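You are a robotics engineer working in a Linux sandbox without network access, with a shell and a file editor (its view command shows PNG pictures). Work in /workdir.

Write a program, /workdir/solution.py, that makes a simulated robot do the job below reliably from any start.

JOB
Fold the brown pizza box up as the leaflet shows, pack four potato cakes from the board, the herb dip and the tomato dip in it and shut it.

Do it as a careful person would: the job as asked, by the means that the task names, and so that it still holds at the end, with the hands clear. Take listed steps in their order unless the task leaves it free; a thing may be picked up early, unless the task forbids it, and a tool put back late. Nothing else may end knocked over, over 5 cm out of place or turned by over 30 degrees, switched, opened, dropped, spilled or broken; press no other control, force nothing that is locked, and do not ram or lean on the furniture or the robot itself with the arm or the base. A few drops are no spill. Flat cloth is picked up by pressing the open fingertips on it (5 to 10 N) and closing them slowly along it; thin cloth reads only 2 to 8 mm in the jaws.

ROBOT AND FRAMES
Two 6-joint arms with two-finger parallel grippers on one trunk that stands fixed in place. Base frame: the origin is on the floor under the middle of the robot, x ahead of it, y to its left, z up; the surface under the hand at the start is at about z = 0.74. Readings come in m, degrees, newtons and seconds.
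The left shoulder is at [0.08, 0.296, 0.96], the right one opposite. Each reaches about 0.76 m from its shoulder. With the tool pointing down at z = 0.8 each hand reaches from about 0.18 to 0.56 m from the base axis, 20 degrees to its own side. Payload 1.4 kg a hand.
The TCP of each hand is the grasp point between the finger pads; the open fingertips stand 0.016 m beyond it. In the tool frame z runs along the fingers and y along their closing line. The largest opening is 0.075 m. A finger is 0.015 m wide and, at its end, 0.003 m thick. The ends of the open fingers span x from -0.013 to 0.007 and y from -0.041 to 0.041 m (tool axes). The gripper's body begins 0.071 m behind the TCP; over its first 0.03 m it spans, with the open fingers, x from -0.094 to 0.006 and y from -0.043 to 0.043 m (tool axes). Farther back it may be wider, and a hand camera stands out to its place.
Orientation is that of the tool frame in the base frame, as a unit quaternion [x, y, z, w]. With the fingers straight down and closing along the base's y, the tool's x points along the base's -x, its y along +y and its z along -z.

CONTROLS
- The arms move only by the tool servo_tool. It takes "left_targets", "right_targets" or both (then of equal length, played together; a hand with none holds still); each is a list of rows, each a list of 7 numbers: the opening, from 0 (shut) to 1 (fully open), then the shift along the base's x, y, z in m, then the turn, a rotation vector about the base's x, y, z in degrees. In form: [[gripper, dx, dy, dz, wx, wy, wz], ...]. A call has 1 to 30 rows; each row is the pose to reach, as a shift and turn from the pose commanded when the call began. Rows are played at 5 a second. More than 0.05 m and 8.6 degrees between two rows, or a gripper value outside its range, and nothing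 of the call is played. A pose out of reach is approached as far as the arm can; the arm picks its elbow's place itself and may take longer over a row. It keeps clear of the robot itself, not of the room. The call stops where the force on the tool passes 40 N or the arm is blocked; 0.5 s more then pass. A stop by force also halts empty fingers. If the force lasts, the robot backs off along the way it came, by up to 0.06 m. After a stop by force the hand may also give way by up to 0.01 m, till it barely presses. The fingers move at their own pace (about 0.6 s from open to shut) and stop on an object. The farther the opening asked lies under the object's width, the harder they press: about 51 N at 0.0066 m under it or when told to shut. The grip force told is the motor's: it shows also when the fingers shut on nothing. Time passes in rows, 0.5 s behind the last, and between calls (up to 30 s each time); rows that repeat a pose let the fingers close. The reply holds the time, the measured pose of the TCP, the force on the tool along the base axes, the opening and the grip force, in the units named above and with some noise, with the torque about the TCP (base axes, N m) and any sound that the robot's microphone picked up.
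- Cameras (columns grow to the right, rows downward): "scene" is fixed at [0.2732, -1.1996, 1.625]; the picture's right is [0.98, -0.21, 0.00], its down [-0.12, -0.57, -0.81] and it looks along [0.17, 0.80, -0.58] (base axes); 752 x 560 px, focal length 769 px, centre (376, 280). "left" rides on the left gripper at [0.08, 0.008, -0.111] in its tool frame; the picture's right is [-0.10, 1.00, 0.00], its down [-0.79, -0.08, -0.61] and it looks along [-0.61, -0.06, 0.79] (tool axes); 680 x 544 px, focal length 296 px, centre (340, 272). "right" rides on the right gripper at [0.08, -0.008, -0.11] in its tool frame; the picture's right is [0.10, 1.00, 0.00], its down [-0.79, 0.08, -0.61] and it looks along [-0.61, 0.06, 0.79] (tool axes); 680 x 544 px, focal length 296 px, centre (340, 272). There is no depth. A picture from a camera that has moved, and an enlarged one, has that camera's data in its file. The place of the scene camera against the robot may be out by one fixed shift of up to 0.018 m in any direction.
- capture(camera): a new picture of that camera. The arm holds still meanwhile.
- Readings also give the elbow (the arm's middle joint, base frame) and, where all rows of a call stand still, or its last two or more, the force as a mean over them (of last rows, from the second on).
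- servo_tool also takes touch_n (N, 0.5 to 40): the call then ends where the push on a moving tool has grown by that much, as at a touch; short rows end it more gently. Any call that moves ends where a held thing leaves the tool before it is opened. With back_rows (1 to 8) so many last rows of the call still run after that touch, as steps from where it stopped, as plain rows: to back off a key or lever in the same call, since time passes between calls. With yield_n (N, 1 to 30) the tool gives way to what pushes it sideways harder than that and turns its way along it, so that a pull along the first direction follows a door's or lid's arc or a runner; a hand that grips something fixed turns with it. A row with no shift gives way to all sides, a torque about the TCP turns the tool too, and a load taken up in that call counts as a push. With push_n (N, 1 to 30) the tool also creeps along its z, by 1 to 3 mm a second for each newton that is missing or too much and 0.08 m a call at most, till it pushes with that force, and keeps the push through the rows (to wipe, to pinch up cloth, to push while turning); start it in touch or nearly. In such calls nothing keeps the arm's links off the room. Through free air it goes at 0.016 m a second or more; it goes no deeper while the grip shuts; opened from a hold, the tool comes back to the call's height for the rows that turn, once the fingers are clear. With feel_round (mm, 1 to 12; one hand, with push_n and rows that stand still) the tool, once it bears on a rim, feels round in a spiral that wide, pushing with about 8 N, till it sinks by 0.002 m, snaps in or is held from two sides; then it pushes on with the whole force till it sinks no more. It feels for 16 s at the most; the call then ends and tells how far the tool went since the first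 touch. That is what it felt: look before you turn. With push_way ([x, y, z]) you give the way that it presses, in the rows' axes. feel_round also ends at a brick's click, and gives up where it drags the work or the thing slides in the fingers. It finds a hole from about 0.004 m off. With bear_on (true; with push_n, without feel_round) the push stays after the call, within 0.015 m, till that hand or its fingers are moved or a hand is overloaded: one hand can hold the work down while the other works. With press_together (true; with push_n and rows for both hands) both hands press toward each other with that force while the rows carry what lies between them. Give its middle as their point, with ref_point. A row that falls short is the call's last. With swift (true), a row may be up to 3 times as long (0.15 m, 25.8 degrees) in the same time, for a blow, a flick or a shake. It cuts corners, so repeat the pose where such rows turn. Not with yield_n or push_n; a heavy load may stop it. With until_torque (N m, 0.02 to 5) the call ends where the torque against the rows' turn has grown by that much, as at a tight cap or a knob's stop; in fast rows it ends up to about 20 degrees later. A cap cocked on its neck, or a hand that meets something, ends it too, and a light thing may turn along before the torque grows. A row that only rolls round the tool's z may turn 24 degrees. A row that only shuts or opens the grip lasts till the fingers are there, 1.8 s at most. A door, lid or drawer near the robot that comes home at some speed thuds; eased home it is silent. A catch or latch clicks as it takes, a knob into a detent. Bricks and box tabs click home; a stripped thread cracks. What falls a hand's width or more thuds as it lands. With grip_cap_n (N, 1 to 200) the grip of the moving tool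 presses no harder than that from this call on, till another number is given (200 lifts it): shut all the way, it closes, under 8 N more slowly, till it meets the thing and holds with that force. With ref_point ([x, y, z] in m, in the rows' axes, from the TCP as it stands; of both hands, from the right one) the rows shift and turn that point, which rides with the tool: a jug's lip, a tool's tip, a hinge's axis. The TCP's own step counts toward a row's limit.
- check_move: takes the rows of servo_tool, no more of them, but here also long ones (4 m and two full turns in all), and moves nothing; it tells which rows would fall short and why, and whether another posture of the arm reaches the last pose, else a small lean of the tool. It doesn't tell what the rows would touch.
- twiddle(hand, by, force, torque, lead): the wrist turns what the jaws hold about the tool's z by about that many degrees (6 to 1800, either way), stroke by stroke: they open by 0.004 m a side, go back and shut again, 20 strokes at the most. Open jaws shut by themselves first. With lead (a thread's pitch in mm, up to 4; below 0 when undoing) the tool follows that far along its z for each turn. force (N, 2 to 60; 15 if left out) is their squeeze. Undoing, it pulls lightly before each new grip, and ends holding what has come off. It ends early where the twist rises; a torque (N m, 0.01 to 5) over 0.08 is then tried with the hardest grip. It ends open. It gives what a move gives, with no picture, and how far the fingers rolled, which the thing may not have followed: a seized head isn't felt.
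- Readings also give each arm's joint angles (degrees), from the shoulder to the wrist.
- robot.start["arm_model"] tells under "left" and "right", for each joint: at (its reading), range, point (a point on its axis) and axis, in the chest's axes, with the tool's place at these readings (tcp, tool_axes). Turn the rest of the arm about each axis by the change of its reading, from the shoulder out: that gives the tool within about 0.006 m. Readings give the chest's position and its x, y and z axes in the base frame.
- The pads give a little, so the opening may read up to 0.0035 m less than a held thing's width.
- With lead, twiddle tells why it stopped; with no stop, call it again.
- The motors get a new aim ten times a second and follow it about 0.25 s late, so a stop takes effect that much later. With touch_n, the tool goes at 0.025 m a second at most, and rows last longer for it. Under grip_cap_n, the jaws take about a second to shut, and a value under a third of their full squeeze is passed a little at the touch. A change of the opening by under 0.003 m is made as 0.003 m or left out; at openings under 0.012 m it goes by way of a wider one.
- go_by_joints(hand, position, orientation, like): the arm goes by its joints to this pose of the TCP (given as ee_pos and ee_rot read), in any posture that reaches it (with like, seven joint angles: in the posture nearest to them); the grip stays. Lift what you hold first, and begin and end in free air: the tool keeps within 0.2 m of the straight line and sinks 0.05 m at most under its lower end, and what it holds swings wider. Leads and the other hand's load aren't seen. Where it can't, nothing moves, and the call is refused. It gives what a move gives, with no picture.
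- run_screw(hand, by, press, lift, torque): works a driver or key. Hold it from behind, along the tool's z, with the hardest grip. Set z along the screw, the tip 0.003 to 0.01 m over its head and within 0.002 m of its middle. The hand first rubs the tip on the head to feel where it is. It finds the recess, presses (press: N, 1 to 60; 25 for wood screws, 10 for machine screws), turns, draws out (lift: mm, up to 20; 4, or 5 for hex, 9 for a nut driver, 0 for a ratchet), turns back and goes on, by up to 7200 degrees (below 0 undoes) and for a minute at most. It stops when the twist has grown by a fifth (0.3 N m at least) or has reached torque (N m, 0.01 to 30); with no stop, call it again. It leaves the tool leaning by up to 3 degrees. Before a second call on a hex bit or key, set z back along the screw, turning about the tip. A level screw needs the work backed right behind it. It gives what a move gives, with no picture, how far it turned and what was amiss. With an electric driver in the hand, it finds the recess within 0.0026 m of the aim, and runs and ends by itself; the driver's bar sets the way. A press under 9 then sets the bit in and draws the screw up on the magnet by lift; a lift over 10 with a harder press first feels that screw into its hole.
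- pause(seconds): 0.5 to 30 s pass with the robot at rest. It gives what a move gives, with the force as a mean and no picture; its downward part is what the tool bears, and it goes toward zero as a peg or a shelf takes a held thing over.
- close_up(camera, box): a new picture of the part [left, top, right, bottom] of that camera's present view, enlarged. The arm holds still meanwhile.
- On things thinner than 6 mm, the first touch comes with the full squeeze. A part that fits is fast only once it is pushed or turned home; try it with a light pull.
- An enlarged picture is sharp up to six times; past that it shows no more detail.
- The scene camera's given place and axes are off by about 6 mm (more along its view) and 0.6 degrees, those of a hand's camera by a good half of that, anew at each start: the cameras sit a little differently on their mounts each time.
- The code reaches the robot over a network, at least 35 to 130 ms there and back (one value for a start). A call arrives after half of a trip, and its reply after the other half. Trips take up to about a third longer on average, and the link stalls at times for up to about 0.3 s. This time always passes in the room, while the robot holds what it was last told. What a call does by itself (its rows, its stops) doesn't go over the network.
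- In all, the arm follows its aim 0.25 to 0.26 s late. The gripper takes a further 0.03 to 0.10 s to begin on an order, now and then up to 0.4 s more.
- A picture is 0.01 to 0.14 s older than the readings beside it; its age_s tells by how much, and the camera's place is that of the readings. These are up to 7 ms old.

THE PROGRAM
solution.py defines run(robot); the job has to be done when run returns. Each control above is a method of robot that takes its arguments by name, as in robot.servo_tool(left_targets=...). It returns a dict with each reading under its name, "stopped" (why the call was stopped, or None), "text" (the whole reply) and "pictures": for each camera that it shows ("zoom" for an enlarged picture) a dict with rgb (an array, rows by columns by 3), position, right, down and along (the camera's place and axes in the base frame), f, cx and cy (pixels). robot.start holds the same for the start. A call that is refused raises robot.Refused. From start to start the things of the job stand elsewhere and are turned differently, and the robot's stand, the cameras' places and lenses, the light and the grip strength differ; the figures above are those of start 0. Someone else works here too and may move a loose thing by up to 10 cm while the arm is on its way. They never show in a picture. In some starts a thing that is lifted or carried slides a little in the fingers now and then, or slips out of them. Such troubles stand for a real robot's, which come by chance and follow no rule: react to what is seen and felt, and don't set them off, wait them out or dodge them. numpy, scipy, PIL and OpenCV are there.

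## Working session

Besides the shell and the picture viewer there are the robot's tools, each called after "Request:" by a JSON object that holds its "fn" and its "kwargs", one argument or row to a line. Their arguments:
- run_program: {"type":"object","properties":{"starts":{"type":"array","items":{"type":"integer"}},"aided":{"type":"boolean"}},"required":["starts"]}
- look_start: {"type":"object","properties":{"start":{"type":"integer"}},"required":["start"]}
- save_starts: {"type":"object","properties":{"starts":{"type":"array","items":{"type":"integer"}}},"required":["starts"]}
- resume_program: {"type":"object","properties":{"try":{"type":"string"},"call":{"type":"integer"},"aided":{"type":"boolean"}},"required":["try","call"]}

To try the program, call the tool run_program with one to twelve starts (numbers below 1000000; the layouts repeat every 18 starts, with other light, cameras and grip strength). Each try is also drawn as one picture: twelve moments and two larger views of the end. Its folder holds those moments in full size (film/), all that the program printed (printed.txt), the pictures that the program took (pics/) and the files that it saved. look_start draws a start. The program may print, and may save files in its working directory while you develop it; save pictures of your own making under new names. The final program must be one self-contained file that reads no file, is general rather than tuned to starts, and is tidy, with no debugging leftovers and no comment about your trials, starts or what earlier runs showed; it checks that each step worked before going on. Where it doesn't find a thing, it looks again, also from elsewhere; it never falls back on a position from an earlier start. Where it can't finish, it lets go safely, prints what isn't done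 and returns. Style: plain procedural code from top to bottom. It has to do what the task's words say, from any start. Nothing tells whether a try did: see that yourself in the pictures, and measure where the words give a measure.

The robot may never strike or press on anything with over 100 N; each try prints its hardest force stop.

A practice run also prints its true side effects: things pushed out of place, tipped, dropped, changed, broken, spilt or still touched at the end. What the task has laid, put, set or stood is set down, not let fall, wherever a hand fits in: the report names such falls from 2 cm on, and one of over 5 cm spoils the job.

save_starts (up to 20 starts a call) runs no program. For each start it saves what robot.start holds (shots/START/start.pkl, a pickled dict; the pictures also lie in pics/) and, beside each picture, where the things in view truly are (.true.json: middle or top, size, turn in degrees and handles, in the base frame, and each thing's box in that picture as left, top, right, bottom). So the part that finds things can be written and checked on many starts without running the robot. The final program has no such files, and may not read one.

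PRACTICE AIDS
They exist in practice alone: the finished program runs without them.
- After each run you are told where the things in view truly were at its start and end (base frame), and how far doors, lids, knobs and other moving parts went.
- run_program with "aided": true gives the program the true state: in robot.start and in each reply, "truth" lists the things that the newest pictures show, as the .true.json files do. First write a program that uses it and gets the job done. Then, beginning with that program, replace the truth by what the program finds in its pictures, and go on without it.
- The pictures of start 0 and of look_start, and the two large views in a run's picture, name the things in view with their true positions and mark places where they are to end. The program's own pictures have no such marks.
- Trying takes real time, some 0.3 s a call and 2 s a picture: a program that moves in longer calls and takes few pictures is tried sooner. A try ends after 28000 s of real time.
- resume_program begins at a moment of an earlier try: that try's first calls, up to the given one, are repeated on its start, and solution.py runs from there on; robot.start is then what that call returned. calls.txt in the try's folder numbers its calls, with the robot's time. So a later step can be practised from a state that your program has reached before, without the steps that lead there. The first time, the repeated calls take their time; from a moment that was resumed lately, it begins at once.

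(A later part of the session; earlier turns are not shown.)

```bash
cd /workdir && cat pack.py
```

```text
# ---------------------------------------------------------------- packing

BOARD, FLOOR = TABLE + .008, TABLE + .003
ORDERED = {'cake': 4, 'herb dip': 1, 'tomato dip': 1}
# How far the jaws are asked to shut on a thing, how hard they may press it, and how high they carry it over a wall.
CAKE, DIP = Bag(jaws=.0395, squeeze=3.5, hop=.078), Bag(jaws=.0415, squeeze=7, hop=.086)
HANDLING = {'cake': CAKE, 'herb dip': DIP, 'tomato dip': DIP}
# Places in the box, filled from the back to the front.
SLOTS = [(x, y) for y in (.056, .002, -.052) for x in (-.032, .04)]


def packing_place():
    """Where the box is clear of the board and of the table's edge, with all of its floor in the left hand's reach."""
    for x in np.arange(.39, .325, -.01):
        aside = [(f.at[1], max(0, abs(f.at[0] - x) - .1)) for f in W.food if not is_inside(f.at)]
        y = min([-.085] + [food - .103 - np.sqrt(.068 ** 2 - gap ** 2) for food, gap in aside if gap < .068])
        if radius('left', np.array([x + .032, y - .056, 0])) < .585 or x < W.edge + .06:
            break
    return x, y


def in_box(point):
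    return W.box.B.T @ (point - W.box.c)


def is_inside(point):
    return abs(in_box(point)[:2]).max() < .095


def wall_gap(point):
    x, y, _ = in_box(point)
    return abs(max(abs(x), -y) - .1)


def food_in(view, least_steep=.6):
    return [f for floor in (BOARD, FLOOR) for f in find_food(view, floor, least_steep) if is_inside(f.at) == (floor == FLOOR)]


def slot_of(item):
    """The place that the item has been set down in; one that has only fallen there does not count."""
    return next((slot for slot in W.filled if np.linalg.norm(in_box(item.at)[:2] - slot) < .016), None)


def take_stock():
    """Look for the food in the box and round it, from more places as long as some is missing."""
    found, put_in = [], [Bag(kind=f.kind, at=f.at, worth=0) for f in W.food if is_inside(f.at)]
    stations = [(on_box(0, -.09), -90), (on_box(.1, -.02), 0), ((.3, .16), 0), ((.46, .26), -90), ((.42, .3), 0),
                ((.45, .03), 0), ((.25, .3), -90), ((.3, .05), 45), ((.45, .15), 45)]
    for k, (spot, facing) in enumerate(stations):
        found += food_in(look_down('left', np.r_[spot[:2], TABLE], rot(UP, facing)[:, 0]))
        W.food = [f for kind, count in ORDERED.items() for f in [f for f in merge_food(found + put_in) if f.kind == kind][:count]]
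        if k and sum(f.worth > 0 for f in W.food) == len(SLOTS):
            break
    print('stock', k, *[f'{f.kind[0]}{sq((in_box(f.at)[:2] * 1000).round().astype(int))}:{f.worth*100:.0f}' for f in W.food]);save()  #DEV
    if len(W.food) < len(SLOTS):
        raise Failed('some of the food is not found')


def slant_for(point):
    """How far the left hand has to lean outward to reach the point with its elbow still well bent; a stretched arm is unsteady."""
    return np.clip((radius('left', point) - .464 + .14 * (point[2] - TABLE)) / .0042, 12, 46)


def over(point, height, bearing, slant, **more):
    """The left hand above the point, pointing towards the bearing with its camera side down."""
    point = point + UP * height
    return way(point, posture(bearing, max(slant, slant_for(point)), bearing), **more)


def holds(item):
    return W.arm['left'].g == HANDLING[item.kind].jaws / .075 and gripping('left') and width('left') < .056


def ways_in(item):
    """How clear of the box and its neighbours the open fingers get round the item, and from which bearing; the clearest first."""
    def gap(bearing):
        goal, (ahead, across, _) = over(item.at, .007, bearing, 0), rot(UP, bearing).T
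        if room('left', goal.at, goal.R) < 1:
            return -1
        fingers = [item.at + side * across * .039 for side in (-1, 1)]
        at_rim = [p - ahead * .05 * np.tan(np.radians(slant_for(item.at))) for p in fingers]
        walls = [wall_gap(p) * (1 if is_inside(p) == is_inside(item.at) else -1) - .02 for p in fingers + at_rim]
        return min(.014, *walls, *(np.linalg.norm((f.at - p)[:2]) - .025 for f in W.food if f is not item for p in fingers))

    bearings = [*heading(item.at - W.arm['left'].foot) + np.array([0, 15, -15, 30, -30, 45, -45, 60, -60, 75, -75]), heading(W.box.B[:, 1])]
    return sorted(((gap(bearing), bearing) for bearing in bearings), key=lambda option: -option[0])


def free_bearing(item, slant):
    """The clearest bearing for taking the item at which the arm keeps off the robot's body, with room to spare."""
    for gap, bearing in ways_in(item):
        goal = over(item.at - unit(item.at * [1, 1, 0]) * .015, 0, bearing, slant)
        print('  try', round(gap * 1000), round(bearing), round(slant), item.at[:2]) if LOUD[0] else 0  #DEV
        if gap > -1 and room('left', goal.at, goal.R) > 1 and allowed('left', travel_rows('left', goal.at, goal.R, 1)):
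            return bearing
    raise Hitch(f'the {item.kind} cannot be reached')


def straddle(item, bearing, slant):
    """Lower the open fingers beside the item's middle, aiming off against the arm's miss; a grip on its edge would crush it."""
    aim = item.at
    move('left', over(aim, .04, bearing, slant))
    for height in (.025, .007, .007, .007, .007):
        move('left', over(aim, height, bearing, slant, step=.009), way(n=2))
        miss = fingertip('left') - item.at - UP * height
        print('  miss', sq((rot(UP, bearing).T @ miss * 1000).round().astype(int))) if height < .01 and abs(miss).max() > .0035 else 0  #DEV
        if height < .01 and abs(miss[2]) < .004 and np.linalg.norm(miss[:2]) < .007:
            return
        aim = aim - .6 * miss
    raise Hitch(f'the fingers do not get round the {item.kind}')


def pick(item, bearing, slant):
    """Look at the item from above and from close by, and take it gently. In the box the front wall may hide it from there."""
    inside, ahead, handling = is_inside(item.at), rot(UP, bearing)[:, 0], HANDLING[item.kind]
    for height, within, doubt in [(.1, .016, 1)] if inside else [(.1, .04, 0), (.04, .016, np.interp(slant, (20, 32), (0, 1)))]:
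        goal = over(item.at, height, bearing, slant, g=.87 if inside else 1)
        if height > .05:
            travel('left', goal.at, goal.R, goal.g)
        else:
            move('left', goal, way(n=2))
        view = develop(take_view('left'))
        seen_here = [f for f in food_in(view, .3) if f.kind == item.kind and np.linalg.norm((f.at - item.at)[:2]) < within]
        food_seen(view, item, seen_here)  #DEV
        if seen_here:
            item.at = seen_here[0].at - doubt * ahead * ((seen_here[0].at - item.at) @ ahead)  # a flat view misjudges distance
        elif not inside:
            raise Hitch(f'the {item.kind} is not where it was')
    if not inside and cv2.pointPolygonTest(W.board, item.at[:2].tolist(), True) < -.035:
        item.at[2] = FLOOR
    straddle(item, bearing, slant)
    move('left', way(g=handling.jaws / .075, n=9), grip_cap_n=handling.squeeze)
    print(f"g{item.kind[0]}{width('left')*1000:.1f}/{W.reply['left_finger_force']}")  #DEV
    if not holds(item):
        raise Hitch(f'the {item.kind} is not in the fingers')


def low_way(item, point, bearing):
    """The way for the held item to this point: low, so that a slip does it no harm, and higher only where it crosses a wall."""
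    a = W.arm['left']
    start, facing, slant = a.p + a.R @ tip(), heading(a.R[:, 2]), np.degrees(np.arccos(-a.R[2, 2]))
    count = int(max(np.linalg.norm((point - start)[:2]) / .024, abs(wrap(bearing - facing)) / 6)) + 2
    stops = zip(np.linspace(np.r_[start[:2], TABLE], np.r_[point[:2], TABLE], count), np.linspace(facing, facing + wrap(bearing - facing), count))
    heights = HANDLING[item.kind].hop, .053
    return [over(p, np.interp(wall_gap(p), (.045, .06), heights), b, slant, step=.04 if k else .016, turn=8) for k, (p, b) in enumerate(stops)]


def set_down(item, point, bearing, slant, beyond=0):
    """Bring the held item in so far beyond the point, lower it a little short of it, slide it there and let it go."""
    entry, short = (point + rot(UP, bearing)[:, 0] * d for d in (beyond, -.007))
    move('left', *low_way(item, entry, bearing), over(entry, .044, bearing, slant, step=.012), over(short, .04, bearing, slant, step=.01),
         over(short, .013, bearing, slant, step=.012), way(n=1), holding=True)
    move('left', over(point, .008, bearing, slant, n=3), way(n=2), holding=True)
    rp('down', 'left')  #DEV
    held()  #DEV
    move('left', way(g=(width('left') + .011) / .075, n=4), over(point, .1, bearing, slant, step=.018), way(g=1, n=3))


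def transfer(item, slot):
    target, place_bearing = on_box(*slot, FLOOR - TABLE), heading(W.box.B[:, 1]) + 18
    pick_slant = max(slant_for(item.at), 0 if is_inside(item.at) else slant_for(target))
    pick_bearing = free_bearing(item, pick_slant)
    tipping, beyond = (16, .014) if slot in SLOTS[-2:] else (8, 0)  # the front row has to get past the front wall's rim
    pick(item, pick_bearing, pick_slant)
    try:
        set_down(item, target, place_bearing, max(slant_for(target), pick_slant - tipping), beyond)
    except Hitch:
        if holds(item):
            set_down(item, item.at, pick_bearing, pick_slant)
        raise
    item.at = target
    W.filled.add(slot)
    view = develop(take_view('left'))
    found = fit_box([view], W.box, (), .008, 0)
    seen(found, ())  #DEV
    if found.share < .55 or np.linalg.norm(found.box.c - W.box.c) > .015:
        raise Hitch('the box has been moved')
    placed = [f for f in food_in(view) if f.kind == item.kind and slot_of(f) == slot]
    food_seen(view, item, placed)  #DEV
    if not placed:
        raise Hitch(f'the {item.kind} is not in its place')
    item.at = placed[0].at


def pack():
    fresh, hitches = False, 0
    for attempt in range(20):
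        if not fresh:
            observe(0, ['lid'], 'left')
            take_stock()
            if np.linalg.norm(W.box.c[:2] - W.packing_place) > .02 or abs(wrap(W.box.yaw - 181)) > 6:
                place_box(*np.minimum(W.packing_place, packing_place()), .1, .008)
                park('right')
                take_stock()
        loose = [f for f in W.food if slot_of(f) is None]
        if not loose and not fresh:
            return
        if loose:
            slot = next(s for s in SLOTS if s not in map(slot_of, W.food))
            loose.sort(key=lambda f: -1 if is_inside(f.at) else radius('left', f.at) - 30 * ways_in(f)[0][0])
        fresh = bool(loose) and try_to(transfer, loose[0 if is_inside(loose[0].at) else hitches // 2 % len(loose)], slot)
        hitches = 0 if fresh else hitches + 1
    raise Failed('the food cannot be packed')
```

```bash
cd /workdir && cat core.py main.py
```

```text
"""Fold the pizza box, pack four potato cakes and the two dips in it, and shut it.

The box is modelled as hinged panels, and that model is fitted to the hand cameras' pictures after every fold.
The arms are soft, so each planned row is commanded with allowances for friction, sag and the push that is wanted.
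"""
import re
from contextlib import suppress
from types import SimpleNamespace as Bag

import cv2
import numpy as np
from scipy.ndimage import map_coordinates
from scipy.optimize import least_squares
from scipy.spatial.transform import Rotation as Rot

HANDS = ('left', 'right')
UP = np.array([0, 0, 1.])
USED = [0, 1, 3, 4, 5, 6]  # of the seven joint readings, the third never changes
FRICTION = np.array([.35, 1.2, .9, .75, .75, .75])  # degrees by which a joint trails its command
STIFFNESS = np.radians([80, 80, 80, 10, 10, 10])  # N m a degree
SAG = np.array([0, 0, 0, 5.7, 6.9, 0])  # degrees a metre of the hand's lever, between command and reading
DROOP = np.array([0, 0, 0, 4.3, 3.1, 3.1])  # the same, between reading and link
TABLE = .74
W = Bag()  # what is known of the robot and the things


class Failed(Exception):
    """The job cannot be finished."""


class Hitch(Failed):
    """A move was refused or cut short; the step may be tried again."""


# ---------------------------------------------------------------- geometry

def unit(v):
    v = np.asarray(v, float)
    return v / np.linalg.norm(v)


def heading(v):
    return np.degrees(np.arctan2(v[1], v[0]))


def wrap(angle):
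    return (angle + 180) % 360 - 180


def rot(axis, deg):
    x, y, z = unit(axis)
    K = np.array([[0, -z, y], [z, 0, -x], [-y, x, 0]])
    return np.eye(3) + np.sin(np.radians(deg)) * K + (1 - np.cos(np.radians(deg))) * K @ K


def rotvec(R):
    return Rot.from_matrix(R).as_rotvec()


def lean(towards, deg):
    return unit(towards) * np.sin(np.radians(deg)) - UP * np.cos(np.radians(deg))


def tool(z, y):
    z = unit(z)
    y = unit(y - z * (y @ z))
    return np.column_stack([np.cross(y, z), y, z])


def tip(opening=0, finger=0):
    """In the tool's axes, the end of one finger (-1 or 1) or the point between both."""
    return np.array([0, finger * opening * .0375, .016])


# ---------------------------------------------------------------- the arms

def weight_levers(p, R, axes, points):
    return (axes * np.cross(p + R @ [-.04, 0, -.09] - points, -UP)).sum(1)


def forward(model, q, droop=True):
    """Tool position and axes, joint axes and points on them, at these joint readings."""
    if droop and model.droop.any():
        q = q + model.droop * weight_levers(*forward(model, q, False))
    R, t, axes, points = np.eye(3), np.zeros(3), [], []
    for axis, point, angle in zip(model.axes, model.points, q - model.zero):
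        axes.append(R @ axis)
        points.append(R @ point + t)
        Q = rot(axis, angle)
        t, R = t + R @ (point - Q @ point), R @ Q
    return R @ model.tcp + t, R @ model.tool, np.array(axes), np.array(points)


def inverse(model, p, R, q, steps=40, slack=0):
    for _ in range(steps):
        p0, R0, axes, points = forward(model, q)
        e = np.r_[p - p0, .2 * rotvec(R @ R0.T)]
        if np.abs(e).max() < 2e-5:
            break
        J = np.vstack([np.cross(axes, p0 - points).T, .2 * axes.T])
        dq = np.degrees(np.linalg.solve(J.T @ J + 1e-5 * np.eye(6), J.T @ e))
        q = np.clip(q + dq * min(1, 25 / np.abs(dq).max()), model.limits[:, 0] - slack, model.limits[:, 1] + slack)
    return q, np.linalg.norm(e)


def corrected(model, errors):
    """The arm as it truly is, given the errors of its six joints' zeros and the shift and tilt of its foot."""
    Q, foot = Rot.from_rotvec([*errors[9:11], 0]).as_matrix(), np.r_[model.points[0, :2], TABLE]
    points = (np.vstack([model.points, model.tcp]) - foot) @ Q.T + foot + errors[6:9]
    return Bag(zero=model.zero - errors[:6], axes=model.axes @ Q.T, points=points[:6], tcp=points[6],
               tool=Q @ model.tool, limits=model.limits, droop=DROOP)


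def read_pose(h):
    return np.array(W.reply[h + '_ee_pos']), Rot.from_quat(W.reply[h + '_ee_rot']).as_matrix()


def read_joints(h):
    return inverse(W.arm[h].told, *read_pose(h), np.array(W.reply[h + '_joint angles'])[USED], slack=10)[0]


def true_pose(h):
    return forward(W.arm[h].true, read_joints(h))[:2]


def fingertip(h, finger=0):
    p, R = true_pose(h)
    return p + R @ tip(width(h) / .075, finger)


def width(h):
    return W.reply[h + '_gripper_width']


def gripping(h):
    """Whether something keeps the fingers from the opening that was asked for."""
    return W.reply[h + '_finger_force'] > 2.5 or width(h) > W.arm[h].g * .075 + .0015


def adopt(h):
    """Plan on from where the arm really is."""
    a = W.arm[h]
    a.q, a.slip, a.trim, a.push = read_joints(h), np.zeros(6), np.zeros(6), np.zeros(3)
    a.p, a.R = true_pose(h)


def regain(h):
    """After a stop, or where the arm is not as planned, the commanded pose is only roughly known; in free air, command a known one."""
    a = W.arm[h]
    if a.lost:
        joints, a.lost = list(W.reply[h + '_joint angles']), False
        with suppress(W.robot.Refused):
            W.reply = W.robot.go_by_joints(hand=h, position=a.sent[0].tolist(),
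                                           orientation=Rot.from_matrix(a.sent[1]).as_quat().tolist(), like=joints)


def set_up(robot):
    W.robot, W.reply, W.arm, W.food, W.filled, W.clicks, W.latched = robot, robot.start, {}, [], set(), 0, False
    for h in HANDS:
        m, chest = robot.start['arm_model'][h], np.array([0, 0, .96])
        told = Bag(zero=np.array(m['at'])[USED], points=np.array(m['point'])[USED] + chest, axes=np.array([unit(m['axis'][j]) for j in USED]),
                   limits=np.array(m['range'])[USED], tcp=np.array(m['tcp']) + chest,
                   tool=Rot.from_matrix(np.array(m['tool_axes']).T).as_matrix(), droop=np.zeros(6))
        W.arm[h] = Bag(told=told, true=told, foot=told.points[0], mount=np.zeros(6), g=min(1, width(h) / .075), sent=read_pose(h), lost=False)
        adopt(h)
        (p, R), (camera_p, camera_R) = read_pose(h), picture_pose(robot.start['pictures'][h])
        W.arm[h].camera_p, W.arm[h].camera_R = R.T @ (camera_p - p), R.T @ camera_R


# ---------------------------------------------------------------- moving

def way(at=None, R=None, g=None, push=None, lever=0, ref=None, n=1, step=.025, turn=5):
    """A waypoint: the tool's point ref goes to at, with axes R and opening g, in n rows or more, and pushes with this force at that lever."""
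    return Bag(at=at, R=R, g=g, push=push, lever=lever, ref=tip() if ref is None else ref, n=n, step=step, turn=turn)


def between(p0, R0, p1, R1, n):
    w = rotvec(R1 @ R0.T)
    return [(p0 + (p1 - p0) * k / n, Rot.from_rotvec(w * k / n).as_matrix() @ R0) for k in range(1, n + 1)]


def row_count(p0, R0, p1, R1, step, turn):
    return int(np.ceil(max(np.linalg.norm(p1 - p0) / step, np.degrees(np.linalg.norm(rotvec(R1 @ R0.T))) / turn, 1e-9)))


def plan(h, ways):
    a = W.arm[h]
    p, R, g, push, q, rows = a.p, a.R, a.g, a.push, a.q, []
    for w in ways:
        start = p + R @ w.ref
        goal, R1 = start if w.at is None else np.asarray(w.at, float), R if w.R is None else w.R
        push1 = push if w.push is None else np.asarray(w.push, float)
        g = g if w.g is None else w.g
        n = max(w.n, row_count(start, R, goal, R1, w.step, w.turn))
        for k, (point, Rk) in enumerate(between(start, R, goal, R1, n), 1):
            p = point - Rk @ w.ref
            q, miss = inverse(a.true, p, Rk, q)
            rows.append(Bag(p=p, R=Rk, q=q, g=g, push=push + (push1 - push) * k / n, point=point + w.lever, miss=miss))
        R, push = R1, push1
    return rows


def command(h, row):
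    """The pose to ask for so that the arm truly comes to the planned row."""
    a = W.arm[h]
    a.slip = np.clip(a.slip + (row.q - a.q) / (.08 + .08 * np.linalg.norm(row.push)), -1, 1)
    a.q, a.p, a.R, a.g, a.push = row.q, row.p, row.R, row.g, row.push
    p, R, axes, points = forward(a.true, row.q, False)
    load = (axes * np.cross(row.point - points, row.push)).sum(1) / STIFFNESS
    sag = SAG * weight_levers(p, R, axes, points) + [0, .1, .1, 0, 0, 0]
    return forward(a.told, np.clip(row.q + a.trim + a.slip * FRICTION - sag + load, a.told.limits[:, 0] + .2, a.told.limits[:, 1] - .2))[:2]


def play(h, planned, holding=False, **options):
    """Send the planned rows, once the robot has confirmed that it can follow them."""
    a, last, rows, origin = W.arm[h], W.arm[h].sent, [], []
    for k, row in enumerate(planned):
        goal = command(h, row)
        poses = between(*last, *goal, row_count(*last, *goal, .048, 8.3))
        rows += [(*pose, row.g) for pose in poses]
        origin += [k] * len(poses)
        last = goal
    done = 0
    while done < len(rows):
        targets = np.array([[g, *(p - a.sent[0]), *np.degrees(rotvec(R @ a.sent[1].T))] for p, R, g in rows[done:done + 30]])
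        count = np.argmax(np.r_[np.linalg.norm(targets[:, 4:], axis=1), 180] > 150)
        call = {h + '_targets': targets[:count].tolist()}
        verdict = W.robot.check_move(**call)['text']
        if 'short' in verdict:
            adopt(h)
            raise Hitch(verdict)
        W.reply = W.robot.servo_tool(**call, **options)
        a.sent = rows[done + count - 1][:2]
        W.clicks += 'click' in W.reply['text']
        trace()  #DEV
        fell_short = 'out of reach' in W.reply['text'] and not re.search(r': row 1 \(.*posture; short by 0.0 m', W.reply['text'])
        if W.reply['stopped'] or fell_short:
            for hand in HANDS:
                adopt(hand)
                W.arm[hand].sent, W.arm[hand].lost = read_pose(hand), True
            slipped = re.search(r'stopped in row (\d+).*left the tool', W.reply['text'])
            if slipped and (not holding or gripping(h)):  # nothing is lost, so go on from that row
                return play(h, planned[origin[min(done + int(slipped[1]), len(rows) - 1)]:], holding, **options)
            raise Hitch(W.reply['stopped'] or 'a move fell short')
        done += count


def allowed(h, rows):
    """Whether the robot would follow these planned rows; nothing moves."""
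    a, kept = W.arm[h], dict(vars(W.arm[h]))
    poses = [command(h, row) for row in rows][::-(len(rows) // 30 + 1)][::-1]
    vars(a).update(kept)
    targets = [[rows[-1].g, *(p - a.sent[0]), *np.degrees(rotvec(R @ a.sent[1].T))] for p, R in poses]
    return max(r.miss for r in rows) < .002 and 'short' not in W.robot.check_move(**{h + '_targets': targets})['text']


def move(h, *ways, **options):
    rows = plan(h, ways)
    if max(r.miss for r in rows) > .006:
        raise Hitch(f'a move is too far for the {h} hand')
    play(h, rows, **options)


def trim(h, gain=1):
    """Lean the command against whatever keeps the arm off its planned pose; a gain of 0 takes that back."""
    a, q = W.arm[h], read_joints(h)
    a.trim, a.q = a.trim + gain * (a.q - q) if gain else np.zeros(6), q


def solve(h, point, R, ref=None):
    """Joint angles that put the tool's point ref at point, and how far they miss."""
    p = point - R @ (tip() if ref is None else ref)
    a = W.arm[h]
    bearing, sense = heading(p - .17 * R[:, 2] - a.foot), np.sign(a.told.axes[0, 2])
    roll = heading(tool(R[:, 2], rot(UP, bearing)[:, 1]).T @ R[:, 0])
    return inverse(a.true, p, R, np.array([sense * bearing, 35, 100, 25, 90, sense * np.clip(roll, -115, 115)]))


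def easier(h, point, R):
    """R or R rolled by half a turn, whichever leaves the wrist more room."""
    options = [R, R @ np.diag([-1., -1, 1])]
    cost = [miss * 1e4 + abs(q[5]) for q, miss in (solve(h, point, o) for o in options)]
    return options[int(np.argmin(cost))]


def room(h, point, R, ref=None):
    """Degrees left to the nearest joint limit at this pose; negative where it is out of reach."""
    q, miss = solve(h, point, R, ref)
    limits = W.arm[h].told.limits
    return -miss * 500 if miss > .0005 else min((q - limits[:, 0]).min(), (limits[:, 1] - q).min())


def travel_rows(h, point, R, g=None, ref=None):
    a = W.arm[h]
    goal, miss = solve(h, point, R, ref)
    if miss > .002:
        raise Hitch(f'the {h} hand cannot reach {np.round(point, 3)}')
    start = a.q
    n = int(np.abs(goal - start).max() / 6) + 1
    rows = []
    for k in range(1, n + 1):
        q = start + (goal - start) * k / n
        p, Rk = forward(a.true, q)[:2]
        rows.append(Bag(p=p, R=Rk, q=q, g=a.g if g is None else g, push=np.zeros(3), point=p, miss=0))
    return rows + rows[-1:] * 2


def travel(h, point, R, g=None, ref=None):
    """Go through free air, evenly in all joints."""
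    regain(h)
    play(h, travel_rows(h, point, R, g, ref))
    W.arm[h].lost = abs(read_joints(h) - W.arm[h].q).max() > 1.5
    regain(h)


# ---------------------------------------------------------------- the job

def clear_of_food(y, distance):
    """This y for the box's middle, or one that keeps it so far from all the food."""
    return min([y] + [f.at[1] - distance for f in W.food])


def fold_sides():
    """Stand the sides up. The inner wall is given a slight lift first, for the fingers to get under it later."""
    y = clear_of_food(-.28, .305)
    raise_flap('inner wall', y, 22, 18)
    for name in ('near side', 'far side'):
        raise_flap(name, y, 80.5, 74)


def fold_ears():
    for name in ('far front ear', 'far back ear', 'near front ear', 'near back ear'):
        fold_ear(name, clear_of_food(-.28, .305))


def fold_front():
    x = max(.39, W.edge + .06)
    raise_front(x, clear_of_food(-.28, .305))
    latch_front(x, clear_of_food(-.2, .22))


def fold_lid():
    """Turn the wings and the flap in while the table still backs the lid, then raise the back wall."""
    y = clear_of_food(-.09, .178)
    for name, goal, least in (('near wing', 89, 85), ('far wing', 89, 85), ('flap', 44, 40)):
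        raise_flap(name, y, goal, least)
    mark('wings')  #DEV
    raise_lid(*W.packing_place)


def look_round():
    survey()
    gauge();print('edge',round(W.edge,3))  #DEV
    take_stock()
    W.board = cv2.convexHull(np.float32([f.at[:2] for f in W.food]))
    W.packing_place = packing_place()


STEPS = {'finding the box and the food': look_round, 'folding the sides up': fold_sides, 'folding the ears in': fold_ears,
         'folding the front wall': fold_front, 'folding the lid': fold_lid, 'packing': pack, 'shutting the box': shut_lid}


def carry_out(step):
    """Give a step three tries, looking at the box anew in between."""
    for attempt in range(3):
        if try_to(step):
            return
        if step is not look_round:
            try_to(observe, -.1, (), 'left')
    raise Failed('the arms are hindered')


def run(robot):
    set_up(robot)
    to_do = list(STEPS)
    del to_do[:begin(robot)]  #DEV
    try:
        while to_do:
            carry_out(STEPS[to_do[0]])
            W.done = len(STEPS) - len(to_do) + 1;mark(to_do[0])  #DEV
            to_do.pop(0)
        print('The box is folded, packed and shut.')
    except (Failed, robot.Refused) as reason:
        say('FAILED', reason)  #DEV
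        print(f'Not done: {", ".join(to_do)} ({reason}).')
    with suppress(robot.Refused):
        let_go()
        for h in HANDS:
            try_to(park, h)
```

```bash
cd /workdir && cat e27.py dev.py && ls runs | tail -30
```

```text
def truth_of(item):
    take_view('left')
    I=[x for x in W.last_truth if 'cake' in x['name']]
    p,R=true_pose('left');tp=p+R@tip();fw=unit(R[:,2]*[1,1,0])
    T=min(I,key=lambda x:np.linalg.norm((GAUGE[0]@x['centre']+GAUGE[1]-tp)[:2]));P=GAUGE[0]@T['centre']+GAUGE[1]
    return f"f{(P-tp)@fw*1000:.0f},z{(P-tp)[2]*1000:.0f},t{T['tilt']:.0f}"
def raw(w,n=1):
    r=W.reply=W.robot.servo_tool(left_targets=[[w/75,0,0,0,0,0,0]]*n,grip_cap_n=200);a=W.arm['left'];a.g=w/75
    if r['stopped']: adopt('left');a.sent=read_pose('left');a.lost=True
    return (r['left_gripper_width']*1000,r['left_finger_force'],bool(r['stopped']))
fmt=lambda rec:'%.1f/%.1f'%rec[:2]+'!'*rec[2]
def approach(item,bearing,slant):
    for height in (.1,.04):
        goal=over(item.at,height,bearing,slant,g=1)
        if height>.05: travel('left',goal.at,goal.R,1)
        else: move('left',goal,way(n=2))
        view = develop(take_view('left'))
        s = [g for g in food_in(view, .3) if g.kind == item.kind and np.linalg.norm((g.at - item.at)[:2]) < (.04 if height>.05 else .016)]
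        ahead=rot(UP,bearing)[:,0];doubt=0 if height>.05 else np.interp(slant, (20, 32), (0, 1))
        if s: item.at = s[0].at - doubt * ahead * ((s[0].at - item.at) @ ahead)
        else: raise Hitch('gone')
    straddle(item,bearing,slant)
def run(robot):
    set_up(robot);begin(robot);look_round()
    a=W.arm['left'];RES={}
    for item in sorted([f for f in W.food if f.kind=='cake'],key=lambda f:-radius('left',f.at)):
        slant=max(slant_for(item.at),16)
        bearing=free_bearing(item,slant)
        for w in (47.5,46.5,45.5,44.5):
            out=[w]
            try:
                approach(item,bearing,slant)
                out+=[fmt(raw(51)),fmt(raw(w,3)),truth_of(item)]
                side=item.at+rot(UP,bearing)[:,1]*-.1-rot(UP,bearing)[:,0]*.05
                move('left',over(item.at,.05,bearing,slant,step=.016),over(side,.05,bearing-25,slant,step=.025),over(item.at,.05,bearing,slant,step=.025),way(n=2))
                out+=[fmt((width('left')*1000,W.reply['left_finger_force'],False)),truth_of(item)]
                move('left',over(item.at,.008,bearing,slant,step=.012),way(n=2),way(g=.8,n=2),over(item.at,.1,bearing,slant))
            except Hitch as e: out.append(str(e)[:60])
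            print('C',*out)
        try:
            approach(item,bearing,slant)
            for rep in range(60):
                key=[(51,45.5),(51,44.5),(64,45)][rep%3]
                first=raw(key[0]);rec=raw(key[1],3);RES.setdefault(key,[]).append(rec)
                if rec[0]<42.5 or rec[1]>3.5 or first[2]: print('A',rep,key,fmt(first),fmt(rec))
                raw(64)
                if rec[2] or first[2]: move('left',over(item.at,.04,bearing,slant,g=1));regain('left');straddle(item,bearing,slant)
            move('left',over(item.at,.1,bearing,slant,g=1))
        except Hitch as e: print('A hitch',e)
    for s,v in RES.items():
        v=np.array(v);print('S',s,len(v),'stops',int(v[:,2].sum()),'w',np.percentile(v[:,0],[0,5,50,95,100]).round(1),'F',np.percentile(v[:,1],[0,5,50,95,100]).round(1))
np.set_printoptions(precision=3,suppress=True,linewidth=200)
import pickle,os,builtins
def print(*a): builtins.print(*a,file=open('log.txt','a'))
def say(*a): builtins.print(*a);print(*a)
TR={};HIDE=[];LOUD=[0];GAUGE=[np.eye(3),np.zeros(3)];NV=[0]
def trace():
    r=W.reply;note(r)
    extra=[l for l in r['text'].split('\n') if not any(k in l.split(':')[0] for k in('clock','_ee_','_force','mean force','_torque','_width','_joint angles','_elbow','joints allow','chest','stops so far'))]
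    if extra: print(f"{r['clock']:.0f} EXTRA",[e[:160] for e in extra])
def note(r):
    for t in r.get('truth') or []: TR[t['name'].replace('brown pizza box ','')]=t
    W.last_truth=r.get('truth') or []
def sq(a): return ','.join(map(str,a))
def short(n): return ''.join(w[0] for w in n.split())
TN=lambda n:{'flap':'lid flap'}.get(n,n.replace('near','right').replace('far','left'))
def tbox():
    b=TR.get('brown pizza box')
    if not b: return W.box.c,W.box.B
    return GAUGE[0]@[*b['centre'][:2],.74]+GAUGE[1],GAUGE[0]@rot(UP,b['yaw'])
def gauge():
    GAUGE[:]=np.eye(3),np.zeros(3);c,B=tbox();Q=W.box.B@B.T;GAUGE[:]=Q,W.box.c-Q@c
def angles():
    b=TR.get('brown pizza box')
    if not b: return ''
    return (f"TILT{b['tilt']:.0f} " if b['tilt']>1 else '')+' '.join(f"{short(t['name'][16:])}={t['now']:.0f}" for t in sorted(W.last_truth,key=lambda t:t['name']) if abs(t.get('now',0))>2.5 and not any(k in t['name'] for k in HIDE))
def seen(f,worked):
    c,B=tbox();NV[0]=W.robot.n;save()
    print(f"{W.reply['clock']:.0f} see{NV[0]} @{sq((f.box.c[:2]*1000).round().astype(int))},{f.box.yaw:.0f} d{sq(((f.box.c-c)[:2]*1000).round().astype(int))},{heading(B.T@f.box.B[:,0]):.1f} {len(f.hits)}/{len(f.tried)}",*[f"{short(n)}={f.box.angle[n]:.0f}" for n in worked],'|',angles())
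    ims=[]
    pickle.dump(([dict(camera=v.camera,rgb=cv2.imencode('.png',v.rgb)[1],free=np.packbits(v.free>.5),p=v.p,R=v.R,f=v.f,centre=v.centre) for v in f.views],f.box,W.gain,c,B,W.last_truth),open(f'vw{NV[0]}.pkl','wb'))
    for v in f.views:
        im=v.rgb.copy()
        for P in panel_corners(f.box):
            if ((P-v.p)@v.R[:,2]).min()>.02: cv2.polylines(im,[np.round((project(v,(P[::2]+P[1::2])/2)-.5)*16).astype(np.int32)],True,(0,0,255),1,cv2.LINE_AA,4)
        ims.append(im)
    cv2.imwrite(f'see{NV[0]}.jpg',np.hstack(ims)[...,::-1])
def zoom(P,size):
    if not hasattr(W,'scene0'): W.scene0=W.robot.capture(camera='scene')['pictures']['scene']
    p=W.scene0;d=np.asarray(P)-p['position'];z=d@p['along'];u,v=p['cx']+p['f']*(d@p['right'])/z,p['cy']+p['f']*(d@p['down'])/z
    w=size/2*p['f']/z;hh=w*560/752;u=np.clip(u,w,752-w);v=np.clip(v,hh,560-hh)
    note(W.robot.close_up(camera='scene',box=[int(u-w),int(v-hh),int(u+w),int(v+hh)]))
def rp(t,h,level=1):
    if level>LOUD[0]: return
    g=width(h)/.075;p,R=true_pose(h);c,B=tbox();f=lambda v:sq((B.T@(p+R@v-c)*1000).round(0).astype(int))
    print(f"{W.reply['clock']:.0f}   {t} {h[0]}",f(tip(g,-1)),f(tip(g,1)),'z',sq((B.T@R[:,2]*100).round(0).astype(int)),f"w{width(h)*1000:.0f} g{W.reply[h+'_finger_force']:.0f}",'F',sq((B.T@force(h)).round(0).astype(int)),'b',sq((B.T@(c-W.box.c)*1000)[:2].round().astype(int)),angles())
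class Spy:
    def __init__(s,r): s.r=r;s.n=0;s.start=r.start;s.Refused=r.Refused
    def __getattr__(s,k):
        def f(**a):
            s.n+=1;r=getattr(s.r,k)(**a)
            if k=='capture': note(r)
            if k!='servo_tool' and 'heard' in r['text']: print('HEARD in',k,s.n,r['text'][r['text'].index('heard'):][:40])
            return r
        return f
def save():
    d={k:v for k,v in vars(W).items() if k not in('robot','scene0')};d['reply']={k:v for k,v in W.reply.items() if k not in('pictures','arm_model')}
    pickle.dump((d,GAUGE,TR,NV,W.robot.n),open(f'st{W.robot.n}.pkl','wb'))
def mark(name):
    save();print('MARK',name,W.robot.n,round(W.reply['clock']));builtins.print(name.split()[-1],W.robot.n,end='; ')
def restore(robot,blob):
    import base64,zlib
    d,g,tr,nv,n=pickle.loads(zlib.decompress(base64.b64decode(blob)));vars(W).update(d);GAUGE[:]=g;TR.update(tr);NV[:]=nv
    for a in W.arm.values(): a.lost=getattr(a,'lost',True)
    W.latched=d.get('latched',W.box.angle['front wall']>82);W.filled=d.get('filled',set());W.clicks=0;W.robot=robot;robot.n=n;W.reply=d.get('reply',robot.start)
def food_seen(view,item,near):
    c,B=tbox();T=[t for t in W.last_truth if 'cake' in t['name'] or 'dip' in t['name']]
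    P=[GAUGE[0]@[*t['centre'][:2],.74]+GAUGE[1] for t in T]
    f=near[0] if near else item
    e=sq(((f.at-min(P,key=lambda p:np.linalg.norm(p-f.at)))[:2]*1000).round().astype(int)) if P else ''
    if LOUD[0] or not near: print('  food',W.robot.n,item.kind,'box',sq((in_box(f.at)[:2]*1000).round().astype(int)),'err',e,'worth %.2f'%f.worth if near else 'NONE')
    im=view.rgb.copy();im[view.free<.5]//=2
    for g in food_in(view,.4): cv2.circle(im,tuple(project(view,g.at+UP*.02).round().astype(int)),4,(0,0,255),-1)
    cv2.imwrite(f'food{W.robot.n}.jpg',im[...,::-1])
    pickle.dump((dict(camera=view.camera,rgb=cv2.imencode('.png',view.rgb)[1],free=np.packbits(view.free>.5),p=view.p,R=view.R,f=view.f,centre=view.centre),W.box,W.gain),open(f'fv{W.robot.n}.pkl','wb'))
def blob_miss(robot,blob):
    import base64,zlib
    d=pickle.loads(zlib.decompress(base64.b64decode(blob)))[0];r=d['reply']
    if 'left_ee_pos' in robot.start: return sum(np.linalg.norm(np.subtract(r[h+'_ee_pos'],robot.start[h+'_ee_pos'])) for h in HANDS)
    return min(np.linalg.norm(r[h+'_ee_pos']+Rot.from_quat(r[h+'_ee_rot']).as_matrix()@d['arm'][h].camera_p-p['position'])+abs(p['f']-0)*0 for h,p in robot.start['pictures'].items() if h in HANDS)
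def begin(robot):
    if 'BLOB' in globals():
        m=[blob_miss(robot,b) for b in BLOB];print('blob',np.argmin(m),np.round(np.array(m)*1000,1));restore(robot,BLOB[np.argmin(m)])
    else: note(robot.start)
    return getattr(W,'done',0)
_set_up=set_up
def set_up(robot):
    if 'BLOB' not in globals(): _set_up(robot)
import inspect
STR={}
def stretched(plans):
    for h,v in plans.items():
        e=min(r.q[2] for r in v)
        if e<42:
            n=[f.function for f in inspect.stack(0)[2:8] if f.function not in('go','move','travel','reach_over','sweep','play')][0]+h[0]
            if e<STR.get(n,99)-3: STR[n]=e;print('  elbow',n,round(e))
def held():
    I=[x for x in W.last_truth if 'cake' in x['name'] or 'dip' in x['name']]
    if not I: return
    p,R=true_pose('left');tp=p+R@tip();fw=unit(R[:,2]*[1,1,0])
    T=min(I,key=lambda x:np.linalg.norm(GAUGE[0]@x['centre']+GAUGE[1]-tp));P=GAUGE[0]@T['centre']+GAUGE[1]
    print('held',f"{T['name'][0]} s{np.degrees(np.arccos(-R[2,2])):.0f} f{(P-tp)@fw*1000:.0f} z{(P-tp)[2]*1000:.0f} h{(T['centre'][2]-T['size'][2]/2-.743)*1000:.0f} t{T['tilt']:.0f} w{width('left')*1000:.1f}",sq((in_box(P)[:2]*1000).round().astype(int)))
def force(h):
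    return np.array(W.reply[h + '_wrist_force'])


def on_plane(view, pixel, z):
    ray = view.R @ np.r_[(pixel - view.centre) / view.f, 1]
    return view.p + ray * (z - view.p[2]) / ray[2]


143_start116
143_start117
143_start124
143_start136
144_start115
145_start115
146_start115
147_start115
148_start115
149_start115
150_start39
151_start100
151_start115
151_start22
151_start35
151_start37
151_start39
151_start53
151_start57
151_start62
151_start83
152_start22
152_start57
152_start62
152_start83
153_start115
154_start117
154_start22
154_start57
154_start83
```

```bash
cd /workdir && cat look.py && grep -n "def " see.py && sed -n '/^def find_food/,$p' see.py
```

```text
# ---------------------------------------------------------------- looking round

DOWN = tool(-UP, np.array([0, 1., 0]))
PARKED = {'left': np.array([.3, .36, .94]), 'right': np.array([.24, -.55, .94])}
# Fingertip x, y, z, then the bearing that the fingers lean towards, their lean and the hand's roll.
SURVEY = {
    'left': [(.42, .15, .86, -90, 20, 0), (.34, -.05, .86, -45, 40, -45), (.3, -.12, .88, -90, 40, 45), (.38, -.15, .88, 0, 40, -45),
             (.34, -.05, .86, 0, 40, -135), (.42, -.08, .88, -90, 20, -135), (.34, 0, .87, -135, 40, -90), (.36, .1, .88, 0, 0, -70),
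             (.47, .1, .88, -20, 10, 0), (.42, .12, .86, -45, 40, -45)],
    'right': [(.38, -.5, .86, 90, 20, -45), (.38, -.5, .88, 45, 40, 45), (.4, -.4, .86, -45, 30, 90), (.3, -.15, .9, -45, 40, 135),
              (.4, -.2, .87, 0, 0, 70), (.38, -.35, .86, 180, 20, 0), (.4, -.3, .86, 0, 30, -45), (.32, -.08, .86, 0, 0, -45),
              (.38, -.2, .87, 90, 35, -90)]}


def posture(bearing, tilt, roll):
    return rot(np.cross(rot(UP, bearing)[:, 0], UP), tilt) @ rot(UP, roll) @ DOWN


def on_box(x, y, z=0):
    return W.box.c + W.box.B @ [x, y, z]


def upright(h, point, roll=0, easy=.44):
    """The hand rolled so far from the arm's own direction, and upright unless it has to lean forward to reach the point."""
    offset = (point - W.arm[h].foot)[:2]
    return posture(heading(offset), np.clip((np.linalg.norm(offset) - easy) / .0035, 0, 38), heading(offset) + roll)


def rise(h, height):
    """Lift the hand till both fingertips are this far above the table, leaning it outward if the wrist needs that."""
    a = W.arm[h]
    lowest = min((a.p + a.R @ tip(a.g, finger))[2] for finger in (-1, 1))
    if lowest < TABLE + height - .005:
        goal = a.p + a.R @ tip() + UP * (TABLE + height - lowest)
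        turns = (rot(np.cross(goal - a.foot, UP), outward) @ a.R for outward in range(0, 60, 4))
        move(h, way(goal, next((R for R in turns if room(h, goal, R) > 1), a.R), push=0 * UP))


def park(h):
    if np.linalg.norm(W.arm[h].p - PARKED[h]) > .05:
        rise(h, .1)
        travel(h, PARKED[h], posture(0, 0, -50 if h == 'right' else 0), 0)


def look_down(h, spot, facing, height=.13):
    """A view from about above this point, the camera facing that way."""
    foot = W.arm[h].foot * [1, 1, 0]
    offset = (spot + facing * .08 - foot) * [1, 1, 0]
    point = foot + unit(offset) * np.clip(np.linalg.norm(offset), .22, .52) + UP * (TABLE + height)
    rise(h, .08)
    travel(h, point, upright(h, point, np.clip(wrap(heading(facing) - heading(offset)), -108, 108), .42), 0)
    return develop(take_view(h))


def observe(y=0, worked=(), h='right', far=False):
    """Look at the box from two sides, about this far along it, and update its pose and the worked creases' angles."""
    expected = W.box
    looks = (.04, 9, .13, False), (.15, 39, .15, False), (.15, 39, .13, False), (.06, 15, .18, True), (.15, 39, .14, False)
    for distance, turn, height, lost in looks[far:]:
        if lost:
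            for hand in HANDS:
                park(hand)
            W.box = search([develop(take_view('scene'))], expected, .25, np.arange(-150, 151, 5))
        way_on = 1 if y > .1 or h == 'left' else -1
        stations = [(on_box(0, y - .12 * way_on), W.box.B[:, 1] * way_on), (on_box(.09, y), -W.box.B[:, 0])]
        stations.sort(key=lambda station: station[1] @ W.arm[h].R[:, 0])
        found = fit_box([look_down(h, *station, height) for station in stations], W.box, worked, distance, turn)
        W.box = reshaped(found.box, {**W.box.angle, **found.angles})
        seen(found, found.angles)  #DEV
        if found.sure:
            return
    raise Failed('the box is not seen in the shape it should have')


def survey():
    """Look at the flat blank from all round: this calibrates the arms and finds the blank and the table's edge."""
    for attempt in range(3):
        views = []
        for h in HANDS:
            park(h)
        before = take_view('scene')
        for h in HANDS:
            for x, y, z, *turn in SURVEY[h]:
                travel(h, np.array([x, y, z]), posture(*turn), 0)
                views.append(take_view(h))
            park(h)
        after = take_view('scene')
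        W.gain = {camera: table_colour([v for v in views + [after] if v.camera == camera]) for camera in (*HANDS, 'scene')}
        rough = search([develop(v) for v in views], new_box(.47, -.2, 180), .2, np.arange(-75, 76, 5))
        first, last = (search([develop(v)], rough, .14, np.arange(-30, 31, 2)) for v in (before, after))
        undisturbed = np.linalg.norm(first.c - last.c) < .009 and abs(first.yaw - last.yaw) < 3
        W.box = calibrate(views, rough) if undisturbed else None
        if W.box:
            W.edge = table_edge(views)
            return
    raise Failed('the flat box is not found')
5:def both_halves(half):
9:def mirrored(outline, sx=-1, sy=1):
39:def outline_samples():
59:def new_box(x, y, yaw, angles=None):
63:def panel_frames(box):
72:def panel_corners(box):
85:def camera_pose(view, model, mount):
91:def project(view, points):
96:def fill(shape, polygons):
103:def sample(image, pixels):
107:def picture_pose(picture):
111:def take_view(camera):
128:def from_above(view, image, z=TABLE, xs=MAP_X, ys=MAP_Y):
133:def table_colour(views):
142:def develop(view):
157:def search(views, box, distance, turns):
177:def silhouette(view, box):
181:def find_edges(view, box, reach):
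211:def fit(views, box, camera_spread, box_spread, reaches):
213:    def varied(x):
217:    def misses(x):
242:def reshaped(box, angles):
246:def scan_angle(views, box, name):
253:def fit_box(views, box, worked, distance, turn):
255:    def refined(start, loose):
280:def table_edge(views):
287:def find_food(view, floor, least_steep=.6):
308:def merge_food(found):
318:def camera_from_blank(view, box):
326:def calibrate(views, box):
328:    def misses(u):
def find_food(view, floor, least_steep=.6):
    """The cakes and dips in the view, taken to stand at this height; a dip is a coloured ring round a white label."""
    r = np.hypot(*np.mgrid[-17:18, -17:18]) * .002
    band = lambda inner, outer: ((r >= inner) & (r < outer)) / ((r >= inner) & (r < outer)).sum()
    disc, ring, found = band(0, .026) - .5 * band(.028, .033), band(.018, .023) - band(0, .014), []
    for kind, colour, height, shape in (('cake', (view.warmth > .28 - view.light / 2300) & (view.green > -.07), .014, disc),
                                        ('tomato dip', view.green < -.07, .026, ring),
                                        ('herb dip', (view.green > .05) & (view.warmth > -.03), .026, ring)):
        score = cv2.filter2D(from_above(view, colour * view.free, floor + height, FINE_X, FINE_Y), -1, shape)
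        while score.max() > .55:
            i, j = np.unravel_index(score.argmax(), score.shape)
            near = np.hypot(FINE_X[:, None] - FINE_X[i], FINE_Y - FINE_Y[j]) < .035
            weight = np.maximum(score - .9 * score[i, j], 0) * near
            at = np.array([weight.sum(1) @ FINE_X / weight.sum(), weight.sum(0) @ FINE_Y / weight.sum(), floor])
            steep = unit(view.p - at)[2]
            if steep > least_steep:
                found.append(Bag(kind=kind, at=at, worth=score[i, j] * steep))
            score[near] = 0
    return found


def merge_food(found):
    kept = []
    for item in sorted(found, key=lambda f: -f.worth):
        if all(np.linalg.norm(item.at[:2] - k.at[:2]) > .035 for k in kept):
            kept.append(item)
    return kept


# ---------------------------------------------------------------- calibrating the arms on the flat blank

def camera_from_blank(view, box):
    """Where the camera truly stood against the flat blank, with the covariance of that."""
    seen = search([view], box, .06, np.arange(-12, 13, 3))
    Q = box.B @ seen.B.T
    view = Bag(**{**vars(view), 'p': box.c + Q @ (view.p - seen.c), 'R': Q @ view.R})
    return fit([view], box, [.03, .1], np.zeros(17), (24, 16, 8, 4, 2.5))


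def calibrate(views, box):
    """Find each arm's errors and its camera's mount, and the blank's pose, from views of the flat blank."""
    def misses(u):
        x = u * spread
        Q, centre, out = rot(UP, x[-1]), box.c + np.r_[x[-3:-1], 0], []
        arms = {h: (corrected(W.arm[h].told, y[:11]), y[11:]) for h, y in zip(HANDS, x[:-3].reshape(2, -1))}
        for f in fits:
            p, R = camera_pose(f.view, *arms[f.view.camera])
            out.append(f.whiten @ np.r_[Q.T @ (p - centre) + box.c - f.view.p, rotvec(Q.T @ R @ f.view.R.T)])
        return np.r_[np.ravel(out), u - usual / spread]

    fits = [f for f in (camera_from_blank(v, box) for v in views) if len(f.hits) > max(60, .6 * len(f.tried))]
    for f in fits:
        f.view = f.views[0]
        f.whiten = np.linalg.inv(np.linalg.cholesky(f.covariance[17:, 17:] / 2 + np.diag([.0007] * 3 + [.003] * 3) ** 2))
    spread = np.r_[np.tile([1.5] * 6 + [.009, .005, .003, .006, .008] + [.003] * 3 + [.006] * 3, 2), .05, .05, 10]
    usual = np.r_[np.tile([0, .8] + [0] * 6 + [.002, 0, -.012] + [0] * 6, 2), 0, 0, 0]
    u = usual / spread
    for limit in (12, 6, np.inf):
        if min(sum(f.view.camera == h for f in fits) for h in HANDS) < 5:
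            return None
        u = least_squares(misses, u, loss='soft_l1', f_scale=1.5, max_nfev=12).x
        off = np.linalg.norm(misses(u)[:-len(u)].reshape(-1, 6), axis=1)
        fits = [f for f, e in zip(fits, off) if e < limit]
    x = u * spread
    for h, y in zip(HANDS, x[:-3].reshape(2, -1)):
        a = W.arm[h]
        a.true, a.mount = corrected(a.told, y[:11]), y[11:]
        a.p, a.R = forward(a.true, a.q)[:2]
        print('cal', h[0], y[:6].round(1), (y[6:9] * 1000).round(), np.degrees(y[9:11]).round(1), (y[11:14] * 1000).round(1), len(fits), off.mean().round(1))  #DEV
    for view in views:
        view.p, view.R = camera_pose(view, W.arm[view.camera].true, W.arm[view.camera].mount)
    return new_box(*(box.c[:2] + x[-3:-1]), box.yaw + x[-1])
```

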